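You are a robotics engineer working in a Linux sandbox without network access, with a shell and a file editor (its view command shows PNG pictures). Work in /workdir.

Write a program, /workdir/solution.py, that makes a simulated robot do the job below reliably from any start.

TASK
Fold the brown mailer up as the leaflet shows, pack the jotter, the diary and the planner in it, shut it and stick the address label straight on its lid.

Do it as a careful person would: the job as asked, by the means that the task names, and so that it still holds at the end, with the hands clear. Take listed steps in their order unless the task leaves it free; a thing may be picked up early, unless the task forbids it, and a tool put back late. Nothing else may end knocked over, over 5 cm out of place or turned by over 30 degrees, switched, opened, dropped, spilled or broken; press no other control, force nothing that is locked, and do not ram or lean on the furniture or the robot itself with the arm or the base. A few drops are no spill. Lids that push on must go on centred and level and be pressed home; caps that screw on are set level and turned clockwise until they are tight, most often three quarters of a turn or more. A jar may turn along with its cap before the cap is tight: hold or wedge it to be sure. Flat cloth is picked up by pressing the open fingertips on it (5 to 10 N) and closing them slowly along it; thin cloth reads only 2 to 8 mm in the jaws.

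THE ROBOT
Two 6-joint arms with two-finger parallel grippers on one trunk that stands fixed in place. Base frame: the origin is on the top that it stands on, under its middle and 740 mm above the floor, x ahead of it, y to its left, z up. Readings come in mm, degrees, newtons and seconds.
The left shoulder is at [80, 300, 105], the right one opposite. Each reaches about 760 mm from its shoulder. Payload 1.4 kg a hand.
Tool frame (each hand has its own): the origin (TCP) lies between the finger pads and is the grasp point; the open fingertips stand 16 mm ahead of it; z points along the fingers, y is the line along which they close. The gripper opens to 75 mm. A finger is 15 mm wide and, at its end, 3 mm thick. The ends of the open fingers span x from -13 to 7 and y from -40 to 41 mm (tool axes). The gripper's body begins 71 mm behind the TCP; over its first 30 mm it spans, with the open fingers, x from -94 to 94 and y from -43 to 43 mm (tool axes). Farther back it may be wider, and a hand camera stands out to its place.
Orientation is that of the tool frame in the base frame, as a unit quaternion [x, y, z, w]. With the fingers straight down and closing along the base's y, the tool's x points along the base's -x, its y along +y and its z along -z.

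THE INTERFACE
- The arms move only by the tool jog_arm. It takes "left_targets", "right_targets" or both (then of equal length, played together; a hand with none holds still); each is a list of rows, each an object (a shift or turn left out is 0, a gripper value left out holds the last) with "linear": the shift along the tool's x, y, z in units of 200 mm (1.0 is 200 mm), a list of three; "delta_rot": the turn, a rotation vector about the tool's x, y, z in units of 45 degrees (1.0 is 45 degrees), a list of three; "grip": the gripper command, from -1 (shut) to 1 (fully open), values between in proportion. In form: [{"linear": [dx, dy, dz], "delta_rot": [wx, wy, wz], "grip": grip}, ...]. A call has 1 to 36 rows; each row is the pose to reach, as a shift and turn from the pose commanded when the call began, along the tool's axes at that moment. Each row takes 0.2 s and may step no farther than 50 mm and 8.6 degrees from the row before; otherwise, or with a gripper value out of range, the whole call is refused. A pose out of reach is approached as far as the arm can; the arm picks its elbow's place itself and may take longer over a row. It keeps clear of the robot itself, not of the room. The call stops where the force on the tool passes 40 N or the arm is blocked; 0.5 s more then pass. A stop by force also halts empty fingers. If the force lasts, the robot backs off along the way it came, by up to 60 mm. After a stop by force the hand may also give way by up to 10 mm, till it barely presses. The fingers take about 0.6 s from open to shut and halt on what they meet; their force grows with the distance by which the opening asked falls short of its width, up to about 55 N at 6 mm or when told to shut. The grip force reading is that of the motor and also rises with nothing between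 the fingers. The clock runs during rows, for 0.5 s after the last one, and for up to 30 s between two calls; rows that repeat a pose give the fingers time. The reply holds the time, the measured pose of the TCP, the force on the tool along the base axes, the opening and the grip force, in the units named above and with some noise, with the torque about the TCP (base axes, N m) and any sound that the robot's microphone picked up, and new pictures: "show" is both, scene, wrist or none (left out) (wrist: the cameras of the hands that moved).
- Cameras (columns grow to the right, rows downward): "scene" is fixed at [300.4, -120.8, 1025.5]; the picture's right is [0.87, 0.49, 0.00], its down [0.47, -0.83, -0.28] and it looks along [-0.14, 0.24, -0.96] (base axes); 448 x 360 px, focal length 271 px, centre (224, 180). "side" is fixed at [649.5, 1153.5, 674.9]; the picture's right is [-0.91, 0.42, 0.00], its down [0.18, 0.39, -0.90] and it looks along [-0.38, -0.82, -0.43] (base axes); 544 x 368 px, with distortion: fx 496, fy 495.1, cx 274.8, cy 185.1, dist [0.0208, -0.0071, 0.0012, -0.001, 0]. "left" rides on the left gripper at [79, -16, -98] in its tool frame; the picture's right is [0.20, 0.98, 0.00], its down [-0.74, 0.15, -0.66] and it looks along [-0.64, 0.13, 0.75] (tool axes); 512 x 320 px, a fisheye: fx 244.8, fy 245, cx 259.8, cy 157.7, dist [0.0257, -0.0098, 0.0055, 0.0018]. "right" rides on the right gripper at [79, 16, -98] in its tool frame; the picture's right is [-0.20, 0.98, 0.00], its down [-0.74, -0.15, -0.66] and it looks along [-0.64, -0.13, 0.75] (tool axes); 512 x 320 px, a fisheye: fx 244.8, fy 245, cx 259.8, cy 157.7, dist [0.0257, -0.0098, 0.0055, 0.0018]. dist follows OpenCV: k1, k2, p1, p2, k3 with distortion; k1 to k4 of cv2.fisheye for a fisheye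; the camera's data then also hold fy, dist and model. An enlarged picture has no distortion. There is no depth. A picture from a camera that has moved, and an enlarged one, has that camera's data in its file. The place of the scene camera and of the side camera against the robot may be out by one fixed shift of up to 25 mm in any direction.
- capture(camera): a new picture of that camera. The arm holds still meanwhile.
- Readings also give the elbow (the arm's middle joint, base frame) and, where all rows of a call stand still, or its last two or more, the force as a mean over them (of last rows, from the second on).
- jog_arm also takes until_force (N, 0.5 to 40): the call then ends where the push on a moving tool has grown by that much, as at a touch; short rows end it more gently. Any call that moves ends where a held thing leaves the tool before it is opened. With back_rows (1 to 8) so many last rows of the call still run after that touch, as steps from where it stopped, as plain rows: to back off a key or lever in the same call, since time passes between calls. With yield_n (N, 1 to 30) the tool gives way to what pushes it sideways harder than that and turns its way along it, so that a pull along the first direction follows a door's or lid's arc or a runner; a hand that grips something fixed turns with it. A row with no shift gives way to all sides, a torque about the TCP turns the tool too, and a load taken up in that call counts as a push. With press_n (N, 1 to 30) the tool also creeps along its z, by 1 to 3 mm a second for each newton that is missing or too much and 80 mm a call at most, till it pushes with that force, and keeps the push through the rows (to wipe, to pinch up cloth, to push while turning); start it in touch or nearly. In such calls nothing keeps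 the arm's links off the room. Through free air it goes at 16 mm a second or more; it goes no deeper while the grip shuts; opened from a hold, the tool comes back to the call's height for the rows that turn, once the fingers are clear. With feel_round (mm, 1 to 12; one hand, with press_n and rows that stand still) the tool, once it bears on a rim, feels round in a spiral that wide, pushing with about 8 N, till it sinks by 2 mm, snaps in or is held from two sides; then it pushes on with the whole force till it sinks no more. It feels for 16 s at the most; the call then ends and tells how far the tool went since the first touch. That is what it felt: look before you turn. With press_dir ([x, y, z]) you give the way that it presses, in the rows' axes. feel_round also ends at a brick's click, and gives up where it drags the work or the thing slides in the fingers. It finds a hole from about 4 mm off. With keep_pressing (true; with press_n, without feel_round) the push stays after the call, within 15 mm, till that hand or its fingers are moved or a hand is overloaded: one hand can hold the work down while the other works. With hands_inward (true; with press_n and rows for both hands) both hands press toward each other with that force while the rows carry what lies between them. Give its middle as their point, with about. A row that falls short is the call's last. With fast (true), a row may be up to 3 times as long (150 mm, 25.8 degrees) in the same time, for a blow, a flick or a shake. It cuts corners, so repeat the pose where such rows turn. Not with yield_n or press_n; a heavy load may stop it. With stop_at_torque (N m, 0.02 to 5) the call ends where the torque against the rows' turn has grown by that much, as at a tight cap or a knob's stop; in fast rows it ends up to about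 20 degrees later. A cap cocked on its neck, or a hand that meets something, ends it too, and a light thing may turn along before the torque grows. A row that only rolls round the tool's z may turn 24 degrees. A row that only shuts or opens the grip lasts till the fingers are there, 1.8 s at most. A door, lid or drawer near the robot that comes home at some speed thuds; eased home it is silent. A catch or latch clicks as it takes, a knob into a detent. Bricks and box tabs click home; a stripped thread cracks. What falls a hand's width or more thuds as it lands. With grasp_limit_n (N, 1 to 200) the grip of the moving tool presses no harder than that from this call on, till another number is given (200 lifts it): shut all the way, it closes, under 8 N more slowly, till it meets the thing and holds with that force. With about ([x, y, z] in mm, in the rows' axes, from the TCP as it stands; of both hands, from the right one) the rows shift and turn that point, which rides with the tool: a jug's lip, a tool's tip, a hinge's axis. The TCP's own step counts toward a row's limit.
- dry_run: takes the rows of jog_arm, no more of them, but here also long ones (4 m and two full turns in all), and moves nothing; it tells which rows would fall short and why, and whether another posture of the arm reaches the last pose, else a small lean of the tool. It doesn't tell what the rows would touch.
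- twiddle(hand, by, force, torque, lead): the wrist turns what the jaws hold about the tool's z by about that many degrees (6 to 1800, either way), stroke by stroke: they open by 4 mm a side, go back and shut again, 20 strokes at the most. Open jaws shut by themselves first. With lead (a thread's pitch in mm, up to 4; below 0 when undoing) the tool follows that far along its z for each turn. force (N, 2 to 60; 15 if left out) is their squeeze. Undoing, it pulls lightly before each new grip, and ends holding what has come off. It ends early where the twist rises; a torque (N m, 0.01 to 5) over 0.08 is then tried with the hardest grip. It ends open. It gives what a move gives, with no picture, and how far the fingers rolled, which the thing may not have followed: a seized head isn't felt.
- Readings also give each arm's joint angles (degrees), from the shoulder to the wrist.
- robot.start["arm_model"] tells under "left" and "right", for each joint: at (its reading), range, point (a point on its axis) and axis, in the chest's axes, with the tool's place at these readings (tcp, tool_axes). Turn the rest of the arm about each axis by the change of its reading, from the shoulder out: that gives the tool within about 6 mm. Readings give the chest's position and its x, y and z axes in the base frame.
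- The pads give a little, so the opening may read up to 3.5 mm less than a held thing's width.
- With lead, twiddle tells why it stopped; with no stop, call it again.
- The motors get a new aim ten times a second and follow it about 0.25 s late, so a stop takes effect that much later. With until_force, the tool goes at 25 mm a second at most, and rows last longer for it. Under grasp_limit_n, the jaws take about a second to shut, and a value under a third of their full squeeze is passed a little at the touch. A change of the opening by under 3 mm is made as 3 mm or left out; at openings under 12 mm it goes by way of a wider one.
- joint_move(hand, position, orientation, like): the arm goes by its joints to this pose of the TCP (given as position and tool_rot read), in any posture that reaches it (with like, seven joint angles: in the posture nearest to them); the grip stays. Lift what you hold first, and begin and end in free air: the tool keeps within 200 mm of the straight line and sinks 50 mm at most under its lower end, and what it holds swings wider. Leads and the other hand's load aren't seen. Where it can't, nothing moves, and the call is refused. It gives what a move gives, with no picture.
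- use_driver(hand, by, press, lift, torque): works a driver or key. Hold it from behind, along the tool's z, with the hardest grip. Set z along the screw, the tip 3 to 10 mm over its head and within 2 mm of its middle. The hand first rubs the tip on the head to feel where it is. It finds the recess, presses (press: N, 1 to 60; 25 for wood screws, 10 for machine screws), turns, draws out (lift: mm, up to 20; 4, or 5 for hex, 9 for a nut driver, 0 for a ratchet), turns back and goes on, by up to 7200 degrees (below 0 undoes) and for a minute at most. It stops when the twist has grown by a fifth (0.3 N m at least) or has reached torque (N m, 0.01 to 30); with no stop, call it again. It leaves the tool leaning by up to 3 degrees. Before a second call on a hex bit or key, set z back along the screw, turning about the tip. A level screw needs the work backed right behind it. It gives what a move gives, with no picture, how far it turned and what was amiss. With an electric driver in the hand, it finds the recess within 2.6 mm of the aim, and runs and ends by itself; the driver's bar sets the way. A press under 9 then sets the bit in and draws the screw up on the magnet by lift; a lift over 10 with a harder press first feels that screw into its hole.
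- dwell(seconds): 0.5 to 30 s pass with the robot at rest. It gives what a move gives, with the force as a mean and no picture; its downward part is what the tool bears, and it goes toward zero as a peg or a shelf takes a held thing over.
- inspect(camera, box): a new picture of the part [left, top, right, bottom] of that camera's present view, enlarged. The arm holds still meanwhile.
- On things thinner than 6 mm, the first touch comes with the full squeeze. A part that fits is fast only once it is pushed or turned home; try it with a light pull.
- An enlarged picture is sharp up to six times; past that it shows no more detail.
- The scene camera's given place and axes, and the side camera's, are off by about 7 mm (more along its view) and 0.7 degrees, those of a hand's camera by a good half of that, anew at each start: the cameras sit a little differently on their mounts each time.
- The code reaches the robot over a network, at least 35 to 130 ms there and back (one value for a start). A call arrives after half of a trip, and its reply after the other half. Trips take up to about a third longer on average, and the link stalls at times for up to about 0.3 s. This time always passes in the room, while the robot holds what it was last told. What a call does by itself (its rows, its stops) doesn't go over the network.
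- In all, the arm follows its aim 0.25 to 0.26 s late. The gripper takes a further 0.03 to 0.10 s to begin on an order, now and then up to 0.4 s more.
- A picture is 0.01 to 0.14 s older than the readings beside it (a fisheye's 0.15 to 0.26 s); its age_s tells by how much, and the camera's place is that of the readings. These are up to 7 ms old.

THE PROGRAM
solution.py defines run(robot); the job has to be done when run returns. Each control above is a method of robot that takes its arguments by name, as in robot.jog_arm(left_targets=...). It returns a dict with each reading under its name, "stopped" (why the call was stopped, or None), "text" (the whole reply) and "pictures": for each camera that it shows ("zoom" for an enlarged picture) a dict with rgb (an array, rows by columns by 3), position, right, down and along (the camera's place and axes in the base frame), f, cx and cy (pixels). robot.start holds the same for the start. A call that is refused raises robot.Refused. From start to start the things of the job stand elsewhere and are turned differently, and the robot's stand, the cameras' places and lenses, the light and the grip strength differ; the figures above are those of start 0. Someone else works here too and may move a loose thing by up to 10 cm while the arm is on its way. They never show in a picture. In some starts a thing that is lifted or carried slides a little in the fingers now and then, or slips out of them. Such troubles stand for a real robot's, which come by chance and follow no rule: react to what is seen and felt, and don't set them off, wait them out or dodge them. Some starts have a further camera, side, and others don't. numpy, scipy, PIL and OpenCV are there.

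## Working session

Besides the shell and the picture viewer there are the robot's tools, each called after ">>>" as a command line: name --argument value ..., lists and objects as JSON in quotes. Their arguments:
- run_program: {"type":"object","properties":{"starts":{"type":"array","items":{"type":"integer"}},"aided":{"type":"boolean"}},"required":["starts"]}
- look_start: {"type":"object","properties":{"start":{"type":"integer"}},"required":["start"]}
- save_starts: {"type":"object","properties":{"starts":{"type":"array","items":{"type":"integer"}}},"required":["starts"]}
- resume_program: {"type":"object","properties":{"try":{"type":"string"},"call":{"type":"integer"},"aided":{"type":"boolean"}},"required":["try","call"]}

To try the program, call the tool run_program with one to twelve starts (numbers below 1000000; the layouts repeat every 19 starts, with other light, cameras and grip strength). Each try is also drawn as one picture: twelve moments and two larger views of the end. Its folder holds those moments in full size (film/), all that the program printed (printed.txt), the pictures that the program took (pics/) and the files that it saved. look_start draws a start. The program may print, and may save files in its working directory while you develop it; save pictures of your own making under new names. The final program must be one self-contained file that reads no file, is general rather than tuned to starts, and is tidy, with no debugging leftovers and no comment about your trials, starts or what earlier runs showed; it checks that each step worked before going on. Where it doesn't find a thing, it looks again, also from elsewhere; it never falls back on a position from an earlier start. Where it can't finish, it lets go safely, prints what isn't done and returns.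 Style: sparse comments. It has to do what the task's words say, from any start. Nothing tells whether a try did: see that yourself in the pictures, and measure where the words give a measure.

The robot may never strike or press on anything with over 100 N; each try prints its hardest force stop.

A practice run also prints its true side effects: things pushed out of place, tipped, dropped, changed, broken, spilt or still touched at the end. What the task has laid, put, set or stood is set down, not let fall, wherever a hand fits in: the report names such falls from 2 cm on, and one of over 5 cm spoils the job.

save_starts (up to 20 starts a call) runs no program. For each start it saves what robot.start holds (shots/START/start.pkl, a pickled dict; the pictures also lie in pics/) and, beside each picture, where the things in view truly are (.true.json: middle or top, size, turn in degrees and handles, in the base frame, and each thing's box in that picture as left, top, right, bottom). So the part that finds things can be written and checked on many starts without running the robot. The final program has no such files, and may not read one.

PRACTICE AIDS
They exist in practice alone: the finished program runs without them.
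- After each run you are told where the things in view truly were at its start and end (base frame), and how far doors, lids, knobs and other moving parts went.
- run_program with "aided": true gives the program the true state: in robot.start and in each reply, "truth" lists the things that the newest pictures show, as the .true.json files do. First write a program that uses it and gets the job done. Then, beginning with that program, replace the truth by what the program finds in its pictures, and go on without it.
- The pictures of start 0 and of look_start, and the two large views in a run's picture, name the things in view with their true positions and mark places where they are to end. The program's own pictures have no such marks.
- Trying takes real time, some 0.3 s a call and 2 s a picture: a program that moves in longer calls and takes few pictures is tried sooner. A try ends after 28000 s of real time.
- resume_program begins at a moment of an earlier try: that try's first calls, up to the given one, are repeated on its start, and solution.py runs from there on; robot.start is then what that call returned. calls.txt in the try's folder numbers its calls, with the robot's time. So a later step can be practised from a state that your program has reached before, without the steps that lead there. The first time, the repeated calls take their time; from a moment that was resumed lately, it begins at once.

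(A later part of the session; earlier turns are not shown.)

```bash
cd /workdir && sed -n 1,460p src/job.py
```

```text
SIGN = {1: '+', -1: '-'}
LOCKED = {'outer': 90, 'top': 81, 'inner': 98, 'front ear': 90, 'back ear': 90}
LABEL_PLACE = flat_pose(0, 0, 180, 65.5)


def panel(M, name, **folds):
    return panel_poses(M, folds)[name]


def level(M):
    return flat_pose(*M[:2, 3], yaw_of(M))


def label_pinch(az, dip, height=0.0):
    return tip_at((33, -18, height), toward(az, 90 - dip, 90), (-2, 0, 10))


class Job(Rig):
    def __init__(self, robot):
        super().__init__(robot)
        self.M, self.folds, self.creases, self.filled = None, {}, set(), False
        self.edge, self.books, self.drawn, self.clutter, self.label, self.pinch = None, {}, [], [], None, None
        self.hold, self.held, self.jaws, self.borne = None, None, 60, 0

    def solids(self, low=True, mailer=True):
        """What the arms keep clear of: the post, the leaflet stands, the bench's other things and the work itself."""
        I, edge = np.eye(4), self.edge or 420
        out = [post((0, 0), 30, 1500), post((0, 0), 48, 100), block(pose((-72, 0, 0), rot(EY, -25)), (-400, 0), (-900, 900), -40, 400),
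               block(I, (edge - 215 if self.edge else 130, edge - 185), (-900, -338), 0, 205)]
        if low:
            out += [block(I, (-400, edge), (-900, 900), -40, 0), block(I, (-400, edge), (-900, -170), 0, 35)]
        if self.label is None:
            out.append(block(I, (-400, edge), (390, 900), 0, 80))
        else:
            out.append(block(self.label, (-103, 17), FEEDER[2:], -75, 0))
        out += [block(T, (-27, 27), (-43, 43), 0, 16) for T in self.books.values()] + [post(p, 22, 36) for p in self.clutter]
        if mailer and self.M is not None:
            out += [prism(T, PANELS[name][3], 0, CARD) for name, T in panel_poses(self.M, self.folds).items()]
        return out

    def room(self, arm, path, opening, low=True):
        """How far a path keeps from the joints' limits and from all but the mailer."""
        q, margin = arm.solve(path)
        return min(2 * margin.min(), arm.clearance(q, self.solids(low, False), opening, alone=not low).min())

    def rest(self, arm):
        G = pose((470, 540, 190), toward(30, 35)) if arm is self.left else pose((500, -270, 190), toward(4, 35))
        if gap(arm.T, G)[0] > 25:
            arm.travel(G)

    def wait(self, seconds):
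        self.call('dwell', seconds=seconds)

    def picture(self, border):
        view = self.eyes.scene(np.vstack([apply(T, CORNERS[name]) for name, T in panel_poses(self.M, self.folds).items()]), border)
        if self.filled:
            view.card = np.clip(np.linalg.norm(view.tint, axis=2) / 0.09 - 1, 0, 1)
            cv2.drawContours(view.card, cv2.findContours(np.uint8(view.card > 0.6), cv2.RETR_EXTERNAL, cv2.CHAIN_APPROX_SIMPLE)[0], -1, 1, -1)
        return view

    def look(self, *free, far=False, tilted=False):
        """Finds the mailer anew, from farther and with the arms out of the way if need be. The creases named may have turned far."""
        loose = {**dict.fromkeys(free, 12), **dict.fromkeys(sorted(self.creases - set(free)), 3)}
        loose, fits = {name: spread for name, spread in loose.items() if name in self.creases}, []
        for wide in (far, True, True):
            slack = ((60, 60) if wide else (15, 15)) + ((2, 2, 3) if tilted else (0, 0, 0)) + (15 if wide else 6,)
            fits.append(fit_mailer(self.picture(130 if wide else 25), self.M if tilted else level(self.M), self.folds, slack, loose))
            if fits[-1][0] < 0.2:
                break
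            for arm in self.arms if wide else ():
                if not arm.bears:
                    self.rest(arm)
        self.miss, M, folds = min(fits, key=lambda fit: fit[0])
        if self.miss > 0.35:
            raise Trouble('the mailer does not look as it should')
        self.M, self.folds = M, folds

    def in_place(self):
        """Whether the mailer still lies where it was seen."""
        view = self.picture(40)
        miss, (less, M, _) = misfit(view, self.M, self.folds), fit_mailer(view, self.M, self.folds, (15, 15, 0, 0, 0, 6), {})
        self.note('in place', miss * 100, less * 100, gap(M, self.M)[0])
        return miss < 0.4 and (miss < less + 0.05 or gap(M, self.M)[0] < 9)

    def approach(self, arm, place, width):
        """Takes the hand to place(), and follows if the mailer is moved meanwhile."""
        for _ in range(4):
            arm.travel(arm.eased(place()), width)
            if self.in_place():
                return
            self.rest(arm)
            self.look(far=True)
        raise Trouble('the mailer does not stay in place')

    def survey(self):
        """Finds the blank, then learns from it how far the arms and cameras are out."""
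        for _ in range(3):
            self.rest(self.left)
            self.find_blank()
            if self.calibrate():
                return
        raise Trouble('the blank is not to be seen')

    def calibrate(self):
        """False if the blank was not seen well, or was moved meanwhile."""
        eyes = self.eyes
        view = eyes.scene(apply(self.M, [(x, y, 0) for x in (-297, 124) for y in (-236, 236)]), 10)
        M = self.M
        scene = refine(view, lambda u: (nudged(view.T, u * SCENE_ERRORS), M, {}), np.zeros(6), (12, 8, 4, 3))[1]
        sights, u = [], np.zeros(43)
        for arm in self.arms:
            for G in eyes.viewpoints(arm, M[:3, 3], 8):
                try:
                    arm.travel(G)
                except Trouble:
                    continue
                seen = eyes.hand(arm)

                def state(v):
                    return nudged(seen.T, v * (15, 15, 15, 4, 4, 4)), M, {}

                edges = refine(seen, state, align(seen, state, 6))[1]
                if edges.good > max(70, 0.7 * edges.expected):
                    sights.append(edges)
            self.rest(arm)
        M, before = self.M, refine(view, lambda u: (view.T, M @ flat_pose(*u * 9), {}), np.zeros(3))[0] * 9
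        view = self.picture(10)
        _, after, _ = fit_mailer(view, M, {}, (15, 15, 0, 0, 0, 6), {})
        self.note('moved', gap(after, M @ flat_pose(*before)), misfit(view, after, {}) * 100)
        if max(gap(after, M @ flat_pose(*before))) > 2.5 or misfit(view, after, {}) > 0.2 or len(sights) < 8:
            return False
        u, self.M = eyes.adjust(M, scene, sights, u)
        for arm in self.arms:
            arm.goal = arm.T
        for e in sights:
            e.view.T = eyes.camera(e.view.arm, e.view.q)
        self.edge = eyes.table_edge([e.view for e in sights])
        self.note('calibration', len(sights), self.edge)
        return True

    def find_blank(self):
        view = self.eyes.scene()
        best = None
        for yaw in (-25, 0, 25):
            def state(u):
                return view.T, flat_pose(*(vec(230, 170, yaw) + u * (80, 80, 20))), {}
            u, edges = refine(view, state, align(view, state, 3, (10, 4)), (6, 4))
            if best is None or edges.good > best[0]:
                best = edges.good, state(u)[1]
        self.M = best[1]

    def spot(self, view, name, near, reach, least):
        return spot_book(view, name, near, reach, least, [T for other, T in self.books.items() if other != name])

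    def find_book(self, name):
        """Looks over the whole bench: from above, then through each hand."""
        def views():
            yield self.eyes.scene([(x, y, 0) for x in (-40, 390) for y in (-520, 160)])
            for arm in self.arms:
                self.rest(arm)
            yield self.eyes.scene()
            yield from self.eyes.peer(self.right, [(self.edge - 60, -380, 0), (200, -200, 0), (70, -130, 0)])
            self.rest(self.right)
            yield from self.eyes.peer(self.left, [(260, 100, 0), (70, 120, 0)])

        for view in views():
            T = self.spot(view, name, flat_pose(170, -90, 0), 440, 0.35)
            self.note('find', name, spot_book.score, self.book_error(name, T))
            if T is not None and -70 < T[0, 3] < self.edge + 20:
                self.books[name] = T
                return
        raise Trouble(f'the {name} is not to be seen')

    def book_grasp(self, name, berth):
        """An arm and its pose across the book, upright and central if that may be. None if no hand fits."""
        T, ways = self.books.pop(name), []
        for arm, az, lean, along in product(self.arms, (90, -90), (0, 15, -15, 30, -30), (0, 18, -18)):
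            G = T @ tip_at((0, along, 3 + abs(lean) / 10), toward(az, lean))
            room = self.room(arm, [G, arm.eased(shift(G, (0, 0, 60)))], 75, False)
            cost = 25 * (lean != 0) + abs(lean) / 3 + abs(along) / 4 + abs(arm.solve(G)[0][5]) / 30 + 45 * (arm is self.left)
            if room > berth:
                ways.append((min(room, 14) * 3 - cost, arm, G))
        self.books[name] = T
        return max(ways, key=lambda way: way[0])[1:] if ways else None

    def draw_out(self, name):
        """Where no fingers fit beside the book, their tips on its cover draw it into the open."""
        T, ways = self.books.pop(name), []
        fixtures = [post((0, 0), 50, 20)] + self.feet
        for aside in (0, 30, -30, 60, -60):
            way = 80 * rot(EZ, aside) @ unit(vec(200, -60, 0) - T[:3, 3])
            free = solid_gaps(fixtures, moved(shift(T, way / 2), BOOK_BALLS)).min()
            for arm, y, az, (lean, roll) in product(self.arms, (0, -22, 22, -33, 33), range(0, 360, 30), [(0, 0), *product((25, 45), (0, 90, -90))]):
                G = tip_at(apply(T, (0, y, BOOK[2] + 2 + lean / 8)), toward(az, lean, roll))
                path = [arm.eased(shift(G, (0, 0, 30)))] + [shift(G, t * way) for t in np.linspace(0, 1, 5)]
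                if arm.solve(path)[1].min() > 1:
                    room = self.room(arm, path, 14, False)
                    cost = abs(y) / 8 + abs(aside) / 10 + lean / 3 + 10 * sum(np.all(gap(G, P) < vec(15, 35)) for P in self.drawn)
                    ways.append((min(room, 12) + 2 * min(room - 5, 0) + min(free, 0) - cost, arm, [G, shift(G, way)]))
        self.books[name] = T
        if not ways:
            raise Trouble(f'the {name} is out of reach')
        _, arm, path = max(ways, key=lambda way: way[0])
        self.drawn.append(path[0])
        self.rest(arm.other)
        with suppress(Trouble):
            self.stroke(arm, path, 14, 6)
            self.books[name] = shift(T, 0.8 * (path[1] - path[0])[:3, 3])

    def sight_book(self, name, berth):
        """Brings a hand over the book, and makes sure through its camera that the book is still there."""
        for _ in range(10):
            if name not in self.books:
                self.find_book(name)
            grasp = self.book_grasp(name, berth)
            if not grasp:
                self.draw_out(name)
                continue
            arm, G = grasp
            self.rest(arm.other)
            arm.travel(arm.eased(shift(G, (0, 0, 60))), 75)
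            was = self.books.pop(name)
            T = self.spot(self.eyes.hand(arm), name, was, 130, 0.55)
            self.note('sight', name, spot_book.score, T is not None and (inv(was) @ T)[:2, 3], self.book_error(name, T))
            if T is not None:
                self.books[name] = T @ flat_pose(0, 0, 180 * round(yaw_of(inv(was) @ T) / 180))
                grasp = self.book_grasp(name, berth)
                if gap(was, T)[0] < 30 and grasp and grasp[0] is arm:
                    return grasp
        raise Trouble(f'the {name} is not to be found under the hand')

    def carry_path(self, arm, G, end, height, approach):
        """A level way over the table that keeps its distance; the last stretch comes along the approach, unturned."""
        turn = (arm.solve(end)[0] - arm.solve(G)[0]) @ (arm.kin.sign[0], 0, 0, 0, 0, arm.kin.sign[2])
        turn += wrap(yaw_of(end @ inv(G)) - turn)
        first, last, solids, ways = G[:2, 3], end[:2, 3] - approach, self.solids() + [post(p, 22, 90) for p in self.clutter], []
        for via in [(first + last) / 2] + [vec(x, y) for x in (140, 190, 240, 290) for y in range(-330, 151, 80)]:
            legs = np.linalg.norm(via - first), np.linalg.norm(last - via)
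            path = [arm.eased(pose((*p, height + 19), rot(EZ, turn * t) @ G[:3, :3]))
                    for p, t in ((first, 0), (via, legs[0] / (sum(legs) + 1)), (last, 1), (end[:2, 3], 1))]
            q, margin = arm.solve(stepped(path[:3], 25, 12))
            room = np.minimum(arm.clearance(q, solids, BOOK[0]), 25)
            ways.append((min(margin.min(), 3) * 50 + room.min() * 20 + room.mean() * 10 - sum(legs), path))
        return max(ways, key=lambda way: way[0])[1]

    def carry_book(self, name, arm, G, target, height, approach=(0, 0), ready=lambda: True):
        """False if the book was missed, lost on the way, or brought back."""
        hold = inv(self.books.pop(name)) @ G
        end = max((target @ flat_pose(0, 0, a) @ hold for a in (0, 180)),
                  key=lambda P: min(self.room(arm, [P, arm.eased(shift(P, (0, 0, height)))], 60, False), 14) - abs(arm.solve(P)[0][5]) / 30)
        arm.travel(arm.eased(shift(G, (0, 0, 45))))
        path = [G]
        try:
            arm.line(G, step=6)
            if abs(arm.grip(0) - BOOK[0]) < 5:
                arm.load, arm.bears = moved(inv(hold), BOOK_BALLS), True
                path += stepped([G, *self.carry_path(arm, G, end, height, approach)], 15, 6)
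                arm.follow(path[1:], hold=1)
                arm.settle()
                if not ready():
                    raise Trouble('the place has moved')
                arm.line(end, step=7)
                if arm.opening > 45:
                    self.books[name] = target
        except Trouble:
            if arm.bears and arm.opening > 45:
                arm.back_along(path)
        arm.load, arm.bears = arm.load[:0], False
        arm.grip(60 if name in self.books else min(75, arm.opening + 15))
        arm.line(arm.eased(shift(arm.goal, (0, 0, max(0, height + 19 - arm.goal[2, 3])))))
        return name in self.books

    def park(self, name):
        """Lays the book aside, at the right; the left hand passes on what only it can reach."""
        spot = flat_pose(self.edge - 48, -226 - 96 * list(COVERS).index(name), 0)
        for berth in (9, 9, 15, 15, 15, 15):
            arm, G = self.sight_book(name, berth)
            if self.carry_book(name, arm, G, spot if arm is self.right else flat_pose(210, -50, 45), 45) and arm is self.right:
                return
        raise Trouble(f'the {name} cannot be moved')

    def find_clutter(self):
        """Something small and dark may stand where the books are carried."""
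        middle = flat_pose(self.edge - 150, -275, 0, 17)

        def views():
            self.right.travel(pose((290, 30, 170), toward(55, 25)))
            yield self.eyes.scene([middle[:3, 3]], 150, 15)
            yield from self.eyes.peer(self.right, [middle[:3, 3]])

        for view in views():
            dark, T = match(view, -view.light, middle, (-12, 12, -12, 12), [(-36, 36, -36, 36)], 90, [0], 3, 9)
            self.note('clutter', dark, T is not None and T[:2, 3], self.thing('spare roller') and apply(self.gauge, self.thing('spare roller')['centre']))
            if dark > 0.5:
                return self.clutter.append(T[:3, 3])

    def clear_table(self):
        for name in COVERS:
            self.find_book(name)
        self.find_clutter()
        for name in sorted(COVERS, key=lambda name: -self.books[name][0, 3]):
            self.park(name)
        self.rest(self.right)

    def stroke(self, arm, path, width, force):
        """Moves the fingertips along the table, pressing."""
        arm.travel(arm.eased(shift(path[0], (0, 0, 30))), width)
        try:
            arm.line(path[0], step=10)
            arm.follow([path[0]] * 5 + stepped(path, 8, 3), hold=2, press_n=force, press_dir=(-path[0][2, :3]).tolist())
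            away = vec(0, 0, 35)
        except Trouble:
            away = (path[0] - arm.T)[:3, 3] / 2 + (0, 0, 35)
        arm.told, arm.goal = arm.shown, arm.T
        arm.line(arm.eased(shift(arm.T, away)))

    def slide_blank(self):
        """Turns the flat blank by its edge and draws it forward until the front wall juts over the table's edge."""
        for _ in range(20):
            self.look(far=True)
            M, turn = self.M, wrap(-22 - yaw_of(self.M))
            side = -np.sign(turn)
            if abs(turn) > 5:
                way = vec(self.edge - 25 - apply(M, (68, -205, 0))[0], 150 - M[1, 3], 0)
            else:
                way = vec(self.edge + 34, 37, 0) - apply(M, (124, -72, 0))
            if abs(turn) > 5 and -15 < way[0] < 60 and abs(way[1]) < 80:
                path, turn = [pose(apply(M, (side * 68, -205, 17)), toward(60, 0))], np.clip(turn, -24, 24)
                for t in np.linspace(0, 1, 8):
                    path.append(shift(path[-1], -side * (16 + abs(turn) / 0.18) / 8 * rot(EZ, t * turn) @ M[:3, 0]))
                self.rest(self.left)
                self.stroke(self.right, path, 0, 2)
                self.rest(self.right)
            elif abs(way[0]) > 5 or abs(way[1]) > 20:
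                way[1] *= abs(way[1]) > 12
                far = np.linalg.norm(way)
                way *= (min(1.15 * far, 120) + min(19, 10 + far)) / far
                spots = [pose(apply(M, (x, y, CARD + 17)), toward(0, 0, roll)) for y in (0, -35, -70) for x in (-15, 20) for roll in (90, -90)]
                G = max(spots, key=lambda G: min(self.room(self.left, [G, shift(G, way)], 75, False), 15))
                self.stroke(self.left, [G, shift(G, way)], 75, 11)
            else:
                return self.rest(self.left)
        raise Trouble('the blank does not follow the fingers')

    def raise_front(self):
        arm, hold = self.right, pose((112, -72, CARD / 2), aim(rot(EZ, 133) @ EX, y=EZ))

        def at(a):
            return shift(panel(self.M, 'front', front=a) @ hold, (0, 0, min(4, a / 15)))

        for _ in range(3):
            self.slide_blank()
            first = max(25, round(self.folds.get('front', 0)))
            arm.travel(at(first) @ pose((0, 0, -45)), 75)
            if self.in_place():
                arm.line(at(first), step=10)
                if arm.grip(0) > 1:
                    arm.follow([at(a) for a in range(first + 5, 121, 5)], hold=15)
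                    arm.follow([at(a) for a in range(115, 69, -5)])
                    self.folds['front'] = 63
                    self.creases |= {'front', 'front ear+', 'front ear-'}
                arm.grip(50)
                arm.withdraw()
            self.rest(arm)
            self.look('front')
            if self.folds.get('front', 0) > 45:
                return
        raise Trouble('the front wall does not stay up')

    def take_front(self, y, lean, angle):
        """The left hand takes the front wall from above; self.held is its pose on that wall."""
        arm, self.hold = self.left, (y, lean, angle)
        self.held = pose((104, y, CARD / 2), aim(rot(EZ, 180 + np.sign(y) * lean) @ EX, x=np.sign(y) * EY))

        def slack():
            return (self.holder_pose(self.M) - self.holder_pose(self.M, angle))[:3, 3] * (1, 1, 0)

        def grasp():
            return shift(self.holder_pose(self.M, angle), slack())

        for _ in range(3):
            self.M = level(self.M)
            self.approach(arm, lambda: grasp() @ pose((0, 0, -55)), self.jaws)
            with suppress(Trouble):
                arm.line(grasp(), step=10)
                if 1 < arm.grip(0) < 8:
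                    self.M, self.folds['front'], self.borne, arm.bears = shift(self.M, slack()), angle, 0, True
                    return
            self.let_go()
            self.rest(arm)
            self.look('front')
        raise Trouble('the front wall is not between the fingers')

    def holder_pose(self, M, angle=None):
        return panel(M, 'front', front=self.folds['front'] if angle is None else angle) @ self.held

    def move_box(self, *goals, lift=2):
        """Moves the box by its front wall, and takes that again if it slips."""
        arm = self.left
        for _ in range(3):
            path, hand = stepped([self.M, *goals], 10, 4), inv(self.M) @ shift(arm.goal, (0, 0, self.borne))
            try:
                arm.follow([shift(M @ hand, (0, 0, lift)) for M in path] + [path[-1] @ hand], hold=1)
                self.M, self.borne = goals[-1], 0
                return
            except Trouble:
                if arm.opening > 1:
                    raise
            self.M = level(arm.T @ inv(hand))
            self.let_go()
            self.look(far=True)
            self.take_front(*self.hold)
            goals = path[int(np.argmin([sum(gap(M, self.M)) for M in path])):]
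        raise Trouble('the box keeps slipping')

    def let_go(self):
        self.left.bears = False
        self.left.grip(self.jaws - 8)
        self.left.withdraw(55)

    def set_front(self):
        self.take_front(45, 12, 80)
        self.move_box(flat_pose(352, 138, 0))
        self.left.follow([shift(self.holder_pose(self.M, a), (0, 0, 2)) for a in range(85, 156, 5)])
        self.wait(25)
        self.left.follow([self.holder_pose(self.M, a) for a in range(150, 89, -5)])
        self.folds.update({'front': 90, 'front ear+': -14, 'front ear-': -14})

    def pinch_panel(self, arm, place, width, run, *free, **how):
        for _ in range(3):
            self.look(*free, **how)
            with suppress(Trouble):
                arm.travel(place() @ pose((0, 0, -run)), width)
                arm.line(place(), step=10)
                if arm.grip(0) > 1:
                    return
                arm.grip(width)
                arm.withdraw(run)
            self.rest(arm)
            width = 70
        raise Trouble('the card is not between the fingers')

    def raise_back(self):
        arm, M = self.right, self.M
        self.move_box(M @ hinge(vec(0, 236, 0), -EX, 20), lift=0)
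        self.M, self.folds['front'] = shift(self.M @ hinge(vec(59, 0, 0), EY, -6), (0, 0, -4)), 84
        hold = pose((-103, -133, CARD / 2), aim(rot(EZ, 67) @ EX, x=EX))
        self.pinch_panel(arm, lambda: panel(self.M, 'back ear-', **self.folds) @ hold, 55, 32, tilted=True)
        self.let_go()
        self.left.travel(pose((220, 720, 230), toward(70, 35)))

        def box(t, pitch):
            return M @ flat_pose(-72 * t, -6 - 12 * t, -12 * t) @ hinge(vec(59, 0, 0), EY, pitch)

        def at(a, t, pitch):
            return panel(box(t, pitch), 'back ear-', **{'back': a, 'back ear-': np.interp(a, (122, 165), (0, -36))}) @ hold

        arm.line(at(0, 0, 34), step=8, turn=4)
        arm.follow([at(a, min(1, a / 70), np.interp(a, (0, 90), (34, 22))) for a in range(5, 166, 4)], hold=3)
```

```bash
cd /workdir && sed -n 461,890p src/job.py
```

```text
        self.wait(30)
        arm.follow([at(a, 1, np.interp(a, (90, 120), (6, 22))) for a in range(160, 89, -5)], hold=1)
        arm.grip(40)
        arm.withdraw()
        self.M = M @ flat_pose(-80, -13, -6)
        self.folds.update(front=87, back=85, lid=-6)
        self.creases |= {'back', 'lid', 'back ear-', 'back ear+'}
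        self.rest(arm)
        self.look('back', 'lid', 'front')
        if min(self.folds['back'], self.folds['front']) < 70:
            raise Trouble('the front and back walls do not stay up')

    def hold_for(self, s):
        self.rest(self.right)
        self.take_front(*(78, 22, 86) if s < 0 else (-68, 22, 89))
        if s < 0:
            self.move_box(flat_pose(275, 145, 5))
        else:
            tip = hinge(vec(0, -100, 0), EX, 4)
            self.move_box(self.M @ tip, flat_pose(290, 110, -100) @ tip, flat_pose(305, 110, -150) @ tip,
                          flat_pose(275, 160, 168) @ tip, flat_pose(275, 160, 168))
        self.bear_down()

    def bear_down(self):
        self.left.settle()
        self.left.line(shift(self.left.goal, (0, 0, self.borne - 2)))
        self.borne = 2

    def regrip(self, angle):
        """The wall turns a little between the pads whenever they bear the box."""
        self.left.grip(30)
        self.look('front', 'outer-', 'outer+')
        self.M, self.folds['front'], self.borne = level(self.M), angle, 0
        self.left.line(self.holder_pose(self.M))
        self.left.settle()
        self.left.grip(0)
        self.bear_down()

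    def fold_ear(self, s, end):
        arm, name = self.right, f'{end} ear{SIGN[s]}'
        self.look('back', 'lid')
        x, first, last = (-99, vec(80, 60, 70), vec(135, 50, 20)) if end == 'back' else (95, vec(95, 45, 0), vec(62, 50, -12))
        wall = self.folds[end]

        def at(a):
            az, lean, roll = first + (last - first) * max(a, 0) / 165
            folds = {name: a, end: np.interp(a, (90, 160), (wall, min(wall, 68) if end == 'back' and s < 0 else wall - 2))}
            p = apply(panel(self.M, name, **folds), (x, s * 136, -4))
            return tip_at(p, self.M[:3, :3] @ toward(-s * az, lean, -s * roll))

        arm.travel(at(-30) @ pose((0, 0, -50)), 0)
        arm.line(at(-30), step=10)
        arm.follow([at(a) for a in range(-22, 169, 10)])
        self.wait(20)
        arm.follow([at(a) for a in range(155, 49, -15)])
        arm.withdraw(70)
        self.folds.update({name: 97, end: min(wall, 68) if end == 'back' and s < 0 else wall})

    def right_back(self, s):
        """Folding its ear has pushed the back wall outward: a push on the wing sets it upright again."""
        arm = self.right

        def at(a, off):
            p = apply(panel(self.M, 'back', back=a), (-190, s * 122, -off))
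            return tip_at(p, self.M[:3, :3] @ (toward(70, 50, 45) if s < 0 else toward(-90, 62, 45)))

        self.move_box(flat_pose(275, 145, 5) if s < 0 else flat_pose(275, 150, 170))
        self.look('back', 'lid')
        start = at(self.folds['back'] - 8, 9)
        arm.travel(start @ pose((0, 0, -45)), 0)
        arm.line(start, at(80, 3), at(97, 3), step=10, hold=3)
        arm.line(at(76, 9), at(76, 9) @ pose((0, 0, -45)))
        self.folds['back'] = max(86, self.folds['back'])
        if s < 0:
            self.rest(arm)
            self.move_box(flat_pose(265, 155, -35))
        self.regrip(90)

    def raise_flap(self, s):
        """The left hand tips the box so that the right fingers get under the side flap and lift it."""
        arm, M = self.right, flat_pose(275, 145, 5) if s < 0 else flat_pose(275, 160, 182)

        def at(u, z, lean):
            return M @ tip_at((0, s * (98 + u), z), rot(EX, -s * lean) @ aim(-EZ, x=s * EX))

        self.move_box(M, M @ hinge(vec(0, -s * (236 if s < 0 else 100), 0), s * EX, 11 if s < 0 else 14))
        arm.travel(at(170, 60, 58), 0)
        arm.line(at(165, 36, 58), at(100, 34, 58), step=10)
        self.move_box(M, lift=0)
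        arc = [at(105 * math.cos(a), 105 * math.sin(a), 60 - 6 * a) for a in np.radians(range(23, 96, 6))]
        arm.follow(arc, hold=15)
        arm.follow(arc[:1:-2] + [at(125, 80, 58)])
        self.folds['outer' + SIGN[s]] = 46
        self.creases.add('outer' + SIGN[s])
        self.look('outer' + SIGN[s])
        if self.folds['outer' + SIGN[s]] < 25:
            raise Trouble('the side flap does not stay up')

    def roll_side(self, s):
        self.look('back', 'lid')
        arm, M, tag = self.right, level(self.M), SIGN[s]

        def at(u, z, lean, width):
            R = rot(EX, -s * lean) @ rot(EY, np.interp(lean, (15, 58), (19, 30))) @ aim(-EZ, x=EX)
            return M @ tip_at((6, s * (98 + u), z), R, (-2, -s * np.sign(R[1, 1]) * width / 2, 16))

        def rolled(phi):
            c, n = math.cos(math.radians(phi)), math.sin(math.radians(phi))
            inner = vec(-6.5 * phi / 180, 66.8) + np.interp(phi, (40, 150), (30, 44)) * vec(-n, c) + 1.5 * vec(c, n)
            span = inner - vec(1.5, np.interp(phi, (45, 90, 135, 180), (45, 42, 33, 22.8)))
            width = float(np.linalg.norm(span))
            return at(*inner, min(58, heading(span * (-1, 1))), width), width

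        arc = [at(105 * math.cos(a), 105 * math.sin(a), 58 - 5 * a, 0) for a in np.radians(range(35, 96, 6))]
        arm.travel(arc[0], 0)
        arm.follow(arc, hold=1)
        self.folds['outer' + tag], self.heard = 88, ''
        widths = [10, 20, 30, 40, 50, 52, 52]
        arm.follow([at(-9, 104 - w / 8, 50 + w / 8, w) for w in widths], widths)
        for first, squeeze in ((20, 12), (165, 17), (145, 12), (165, 20)):
            arm.follow(*zip(*map(rolled, range(first, 181, 5))), grasp_limit_n=200)
            arm.grip(0)
            arm.grip(0, grasp_limit_n=squeeze, hold=3)
            with suppress(Trouble):
                arm.line(shift(arm.goal, (0, 0, -18)), step=2, hold=1)
            arm.grip(20, grasp_limit_n=200)
            if 'click' in self.heard:
                break
        self.folds.update({name + tag: angle for name, angle in LOCKED.items()}, front=89, back=88 if s < 0 else 90)
        self.creases -= {name + tag for name in LOCKED} | ({'front', 'back'} if s > 0 else set())
        arm.line(shift(arm.goal, (0, 0, 88)))
        self.let_go()
        self.rest(arm)
        self.look('lid')

    def set_for_packing(self):
        self.jaws, self.filled = 29, True
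        self.take_front(-70, 15, 89)
        self.move_box(flat_pose(275, 80, -155))
        self.let_go()
        self.rest(self.left)

    def pack(self, name, layer):
        for _ in range(6):
            self.rest(self.right)
            self.look('lid')
            place = level(self.M) @ flat_pose(3, 0, 0, CARD + BOOK[2] * layer + 1)
            arm, G = self.sight_book(name, 5)
            if arm is self.left or G[2, 2] > -0.99:
                self.park(name)
                continue
            self.carry_book(name, arm, G, place, 85, -55 * place[:2, 0], self.in_place)
            if gap(arm.T, place)[0] < 160:
                T = spot_book(self.eyes.hand(arm), name, place, 60, 0.35)
                self.note('packed', name, spot_book.score, T is not None and where(inv(place) @ T))
                if T is not None:
                    self.books[name] = T
                    if (np.abs(apply(inv(place) @ T, [(x, y, 0) for x in (-27, 27) for y in (-43, 43)])).max(0) < (52, 76, 9)).all():
                        return
        raise Trouble(f'the {name} is not packed')

    def fold_tuck(self):
        arm = self.right
        self.rest(arm)
        self.look()
        self.take_front(-70, 15, 89)
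        self.move_box(flat_pose(275, 150, 152))
        self.bear_down()

        def at(a, lid):
            K = crease_frame(self.M, {**self.folds, 'lid': lid}, 'tuck')
            return K @ pose(R=rot(EZ, a)) @ pose((38, 0, 73), rot(EY, -85) @ aim(-EX, y=EY))

        self.pinch_panel(arm, lambda: at(0, self.folds['lid']), 50, 45, 'lid')
        lid = self.folds['lid']
        arm.follow([at(a, np.interp(a, (60, 130), (lid, -24))) for a in range(5, 136, 5)])
        self.wait(15)
        arm.follow([at(a, np.interp(a, (80, 130), (6, -24))) for a in range(130, 79, -5)])
        arm.grip(30)
        arm.withdraw(50)
        self.folds.update(tuck=76, lid=-3)
        self.creases.add('tuck')

    def squeeze(self, s):
        """One finger brings the wing round, the other backs the lid, until the two lie flat on each other."""
        arm, name = self.right, 'wing' + SIGN[s]

        def at(a, give=0.0):
            r = np.interp(a, (60, 170), (47, 32))
            tip = rot(EZ, a) @ vec(r, -1.5, 0)
            span = tip + vec(np.interp(a, (45, 90, 135, 180), (22, 25, 32, r)), 1.5, 0)
            width, lean = min(float(np.linalg.norm(span)), 68), min(42 if s > 0 else 56, 90 - heading(span))
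            R = rot(EZ, -lean) @ rot(EY, 5 if s > 0 else -9) @ aim(-EX, y=s * EY)
            return crease_frame(self.M, self.folds, name) @ tip_at(tip + (0, give, -s * 180), R, (-2, s * width / 2, 16)), width

        def sweep(angles, give, **how):
            arm.follow(*map(list, zip(*(at(a, np.interp(a, (0, 20, 50, 105), (0, give, give, 0))) for a in angles))), **how)

        for give in (13, 16, 9):
            self.look('lid')
            G, width = at(-22)
            arm.travel(G @ pose((0, 0, -45)), width)
            arm.line(G, step=10)
            sweep(range(-22, 66, 5), give, hold=1)
            sweep(range(65, 176, 5), give, hold=2)
            folded = 3.7 < arm.grip(0) < 11
            self.wait(25 if folded else 0.5)
            sweep(range(170, 69, -10), 0, hold=1)
            arm.withdraw(60)
            if folded:
                self.folds[name] = 104
                return
            self.rest(arm)
        raise Trouble('a wing of the lid does not fold')

    def fold_wing(self, s):
        self.rest(self.right)
        if s > 0:
            self.let_go()
            self.look('lid', 'tuck')
            self.take_front(1, 0, 89)
            self.move_box(flat_pose(280, 140, 135))
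        else:
            self.move_box(flat_pose(290, 130, 75), flat_pose(275, 145, 10))
        self.bear_down()
        self.squeeze(s)

    def set_for_closing(self):
        self.rest(self.right)
        self.move_box(flat_pose(292, 150, 25))
        self.let_go()
        self.rest(self.left)

    def shut(self):
        """One finger swings the lid down while the other keeps the tuck bent in."""
        arm = self.left
        self.look('lid')
        rest = self.folds['lid']

        def at(lid, tuck=114, width=None):
            K = crease_frame(self.M, {**self.folds, 'lid': lid}, 'tuck')
            lean = np.interp(lid, (5, 68, 78, 96), (30, 41, 66, 100)) + 0.42 * (114 - tuck)
            tip, out = vec(0.25 * (114 - tuck) - 36, -1.5, 0), rot(EZ, tuck) @ -EY
            width = width or (1.5 - out @ tip) / (out @ rot(EZ, -lean) @ EY)
            tip -= np.interp(tuck, (66, 85), (0, 6)) * np.interp(lid, (50, 70), (1, 0.3)) * rot(EZ, -25) @ EX
            return K @ tip_at(tip, rot(EZ, -lean) @ rot(EY, -33) @ aim(-EX, y=EY), (-2, -width / 2, 16)), width

        def play(steps, **how):
            arm.follow(*map(list, zip(*steps)), **how)

        self.approach(arm, lambda: at(rest - 3, 64, 75)[0] @ pose((0, 0, -40)), 75)
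        arm.line(at(rest - 3, 64, 75)[0], step=10)
        play([at(rest + (a - 66) / 5, a) for a in range(66, 115, 3)], hold=1)
        play(map(at, [*range(12, 69, 3), *range(68, 79, 2)]))
        play([at(a, width=46) for a in range(80, 97, 2)], hold=3)
        self.wait(20)
        arm.line(shift(arm.goal, (0, 0, 15)), step=3)
        arm.line(shift(arm.goal, (0, 0, 50)), step=8)
        self.folds.update(lid=91, tuck=88)
        self.creases.clear()
        self.rest(arm)
        self.look()
        self.note('lid', self.lid_angle())

    def lid_angle(self):
        """Seen through the right hand's camera, from low down."""
        views = list(self.eyes.peer(self.right, [self.M[:3, 3] + (0, 0, 60)], (66, 76), 10))
        self.rest(self.right)
        fits = [fit_mailer(view, self.M, {**self.folds, 'lid': lid}, (3, 3, 1.5, 0, 0, 1), {'lid': 12}) for view in views for lid in (91, 70)]
        if not fits:
            raise Trouble('the lid is not to be seen')
        return min(fits, key=lambda fit: fit[0])[2]['lid']

    def find_label(self):
        arm = self.left

        def views():
            bench = [(x, y, 75) for x in (-40, 390) for y in (370, 700)]
            for G in pose((330, 170, 210), toward(-25, 30)), pose((420, 250, 190), toward(-8, 30)):
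                arm.travel(G)
                yield self.eyes.scene(bench, margin=25)
            yield from self.eyes.peer(arm, [(250, 500, 75), (120, 580, 75)])

        for view in views():
            T = spot_label(view, flat_pose(190, 560, 0, 75), 210, 60, [FEEDER], 0.5)
            if T is not None:
                self.label = T
                closer = spot_label(self.eyes.scene([T[:3, 3]], 90), T, 12, 6, [FEEDER], 0.5)
                self.label = T if closer is None else closer
                self.note('label', spot_label.score, self.label_error())
                return
        raise Trouble('the label is not to be seen')

    def label_grasp(self):
        """The flattest pinch of the label's free corner: the fingers' azimuth, and the hand's pose on the label."""
        def worth(az, dip):
            G = self.label @ label_pinch(az, dip)
            return min(self.room(self.left, [G @ pose((0, 0, -35)), G, shift(G, (0, 0, 70))], 24), 3) * 10 - dip - az / 10

        return max(((az, dip) for az in range(80, 151, 5) for dip in range(10, 31, 3)), key=lambda p: worth(*p))

    def turn_box(self):
        """Pushes the shut box round to where the left hand can lay the label on it."""
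        self.find_label()
        arm, az = self.left, self.label_grasp()[0]

        def turned(a):
            return level(self.M) @ hinge(vec(0, -113 * np.sign(a), 0), EZ, a)

        def worth(a):
            G = turned(a) @ LABEL_PLACE @ label_pinch(az, 28, 8)
            return min(self.room(arm, [G, G @ pose((0, 0, -30)), shift(G, (0, 0, 45))], 12), 20) - abs(a) / 5

        for _ in range(5):
            self.look()
            turn = max(range(-60, 61, 3), key=worth)
            self.note('turn', turn, worth(turn), worth(0))
            if worth(0) > worth(turn) - 6:
                return
            places = [level(self.M) @ flat_pose(16, 0, 0)] + [turned(a) for a in np.linspace(0, turn + 3 * np.sign(turn), 8)]
            ways = [[T @ tip_at((64, np.sign(turn) * 80, 45), toward(180, 12, roll)) for T in places] for roll in (90, 135, 180, -135, -90)]
            path = max(ways, key=lambda way: self.room(arm, way + [shift(way[-1], (0, 0, 45))], 0))
            arm.travel(arm.eased(shift(path[0], (0, 0, 45))), 0)
            arm.line(*path, step=8, hold=2)
            self.M = places[-1]
            away = shift(path[-1], 14 * self.M[:3, 0])
            arm.line(away, arm.eased(shift(away, (0, 0, 50))))

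    def held_label(self):
        """The label's pose in the left hand's axes, or None if it is not there."""
        arm = self.left
        near = arm.T @ inv(label_pinch(*self.pinch))
        T = spot_label(self.eyes.scene([near[:3, 3]], 90), near, 14, 12, [], 0.25)
        self.note('held label', spot_label.score, T is not None and where(inv(near) @ T))
        return None if T is None else inv(arm.T) @ T

    def pick_label(self):
        arm = self.left
        for _ in range(4):
            self.pinch = self.label_grasp()
            G = self.label @ label_pinch(*self.pinch)
            arm.travel(shift(G, (0, 0, 70)), 24)
            T = spot_label(self.eyes.hand(arm), self.label, 30, 12, [FEEDER], 0.4)
            self.note('label close', spot_label.score, T is not None and where(inv(self.label) @ T))
            if T is not None and gap(self.label, T)[0] < 14:
                arm.travel(shift(G @ pose((0, 0, -35)), (0, 0, 12)))
                arm.line(G @ pose((0, 0, -30)), G, step=8)
                arm.settle()
                arm.grip(0)
                arm.line(shift(G, (0, 0, 20)), step=3)
                arm.line(shift(G, 20 * self.label[:3, 0] + (0, 0, 70)), step=5)
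                return
            self.rest(arm)
            self.find_label()
        raise Trouble('the label is not to be found under the hand')

    def dab(self, arm, P, **how):
        arm.line(arm.goal, shift(P, (0, 0, 7)), shift(P, (0, 0, 1)), step=8)
        arm.follow([arm.goal] * 6, press_n=5, **how)
        arm.told = arm.shown

    def lay_label(self):
        """The right fingertips hold the label down while the left finger slides out from under it."""
        arm, other, (az, dip) = self.left, self.right, self.pinch
        self.look()
        self.approach(arm, lambda: level(self.M) @ LABEL_PLACE @ label_pinch(az, 28, 45), None)
        arm.settle()
        held = self.held_label()
        if held is None:
            raise Trouble('the label is not in the fingers')
        L = level(self.M) @ LABEL_PLACE
        ahead = L[:3, :3] @ rot(EZ, az) @ EX
        G = shift(L @ level(inv(label_pinch(az, dip) @ held)) @ label_pinch(az, 28, 9), 7 * ahead)
        arm.line(shift(G, (0, 0, 30)))
        arm.settle()
        arm.line(G, step=4)
        ways = [tip_at(apply(L, (-12, 12, 0)), toward(a, lean, roll)) for a in range(60, 151, 15) for lean in (15, 30) for roll in (0, 45)]
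        P = max(ways, key=lambda P: self.room(other, [P, P @ pose((0, 0, -35))], 0))
        other.travel(P @ pose((0, 0, -40)), 0)
        self.dab(other, P, keep_pressing=True)
        arm.line(shift(G, (0, 0, 3)), width=12, hold=3)
        arm.line(shift(arm.goal, -30 * ahead), step=3)
        arm.line(shift(arm.goal, (0, 0, 40)))
        other.line(shift(P, (0, 0, 30)))
        self.rest(other)
        self.rest(arm)

    def press_label(self):
        self.look()
        L = level(self.M) @ LABEL_PLACE
        places = [apply(L, (x, y * (-1) ** i, 0)) for i, x in enumerate(np.linspace(-34, 34, 5)) for y in (24, 8, -8, -24)]
        ways = [(arm, [tip_at(p, toward(az, lean)) for p in places]) for lean in (0, 15, 30) for arm in self.arms for az in range(-90, 91, 30)]
        arm, spots = max(ways, key=lambda way: min(self.room(way[0], way[1] + [shift(P, (0, 0, 35)) for P in way[1]], 0, False), 12))
        arm.travel(shift(spots[0], (0, 0, 35)), 0)
        for P in spots:
            self.dab(arm, P)
            arm.goal = shift(P, (0, 0, 7))
        arm.line(shift(arm.goal, (0, 0, 35)))
        self.rest(arm)
        self.look()
        L = level(self.M) @ LABEL_PLACE
        T = spot_label(self.picture(10), L, 40, 30, [], 0.25)
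        self.note('stuck', spot_label.score, T is not None and where(inv(L) @ T))

    def steps(self):
        yield self.survey,
        yield self.clear_table,
        yield self.rest, self.right
        yield self.raise_front,
        yield self.set_front,
        yield self.raise_back,
        for s in (-1, 1):
            yield self.hold_for, s
            yield self.fold_ear, s, 'back'
            yield self.fold_ear, s, 'front'
            yield self.raise_flap, s
            yield self.right_back, s
            yield self.roll_side, s
        yield self.set_for_packing,
        for layer, name in enumerate(COVERS):
            yield self.pack, name, layer
        yield self.fold_tuck,
        yield self.fold_wing, 1
        yield self.fold_wing, -1
        yield self.set_for_closing,
        yield self.shut,
        yield self.turn_box,
        yield self.pick_label,
        yield self.lay_label,
        yield self.press_label,
```

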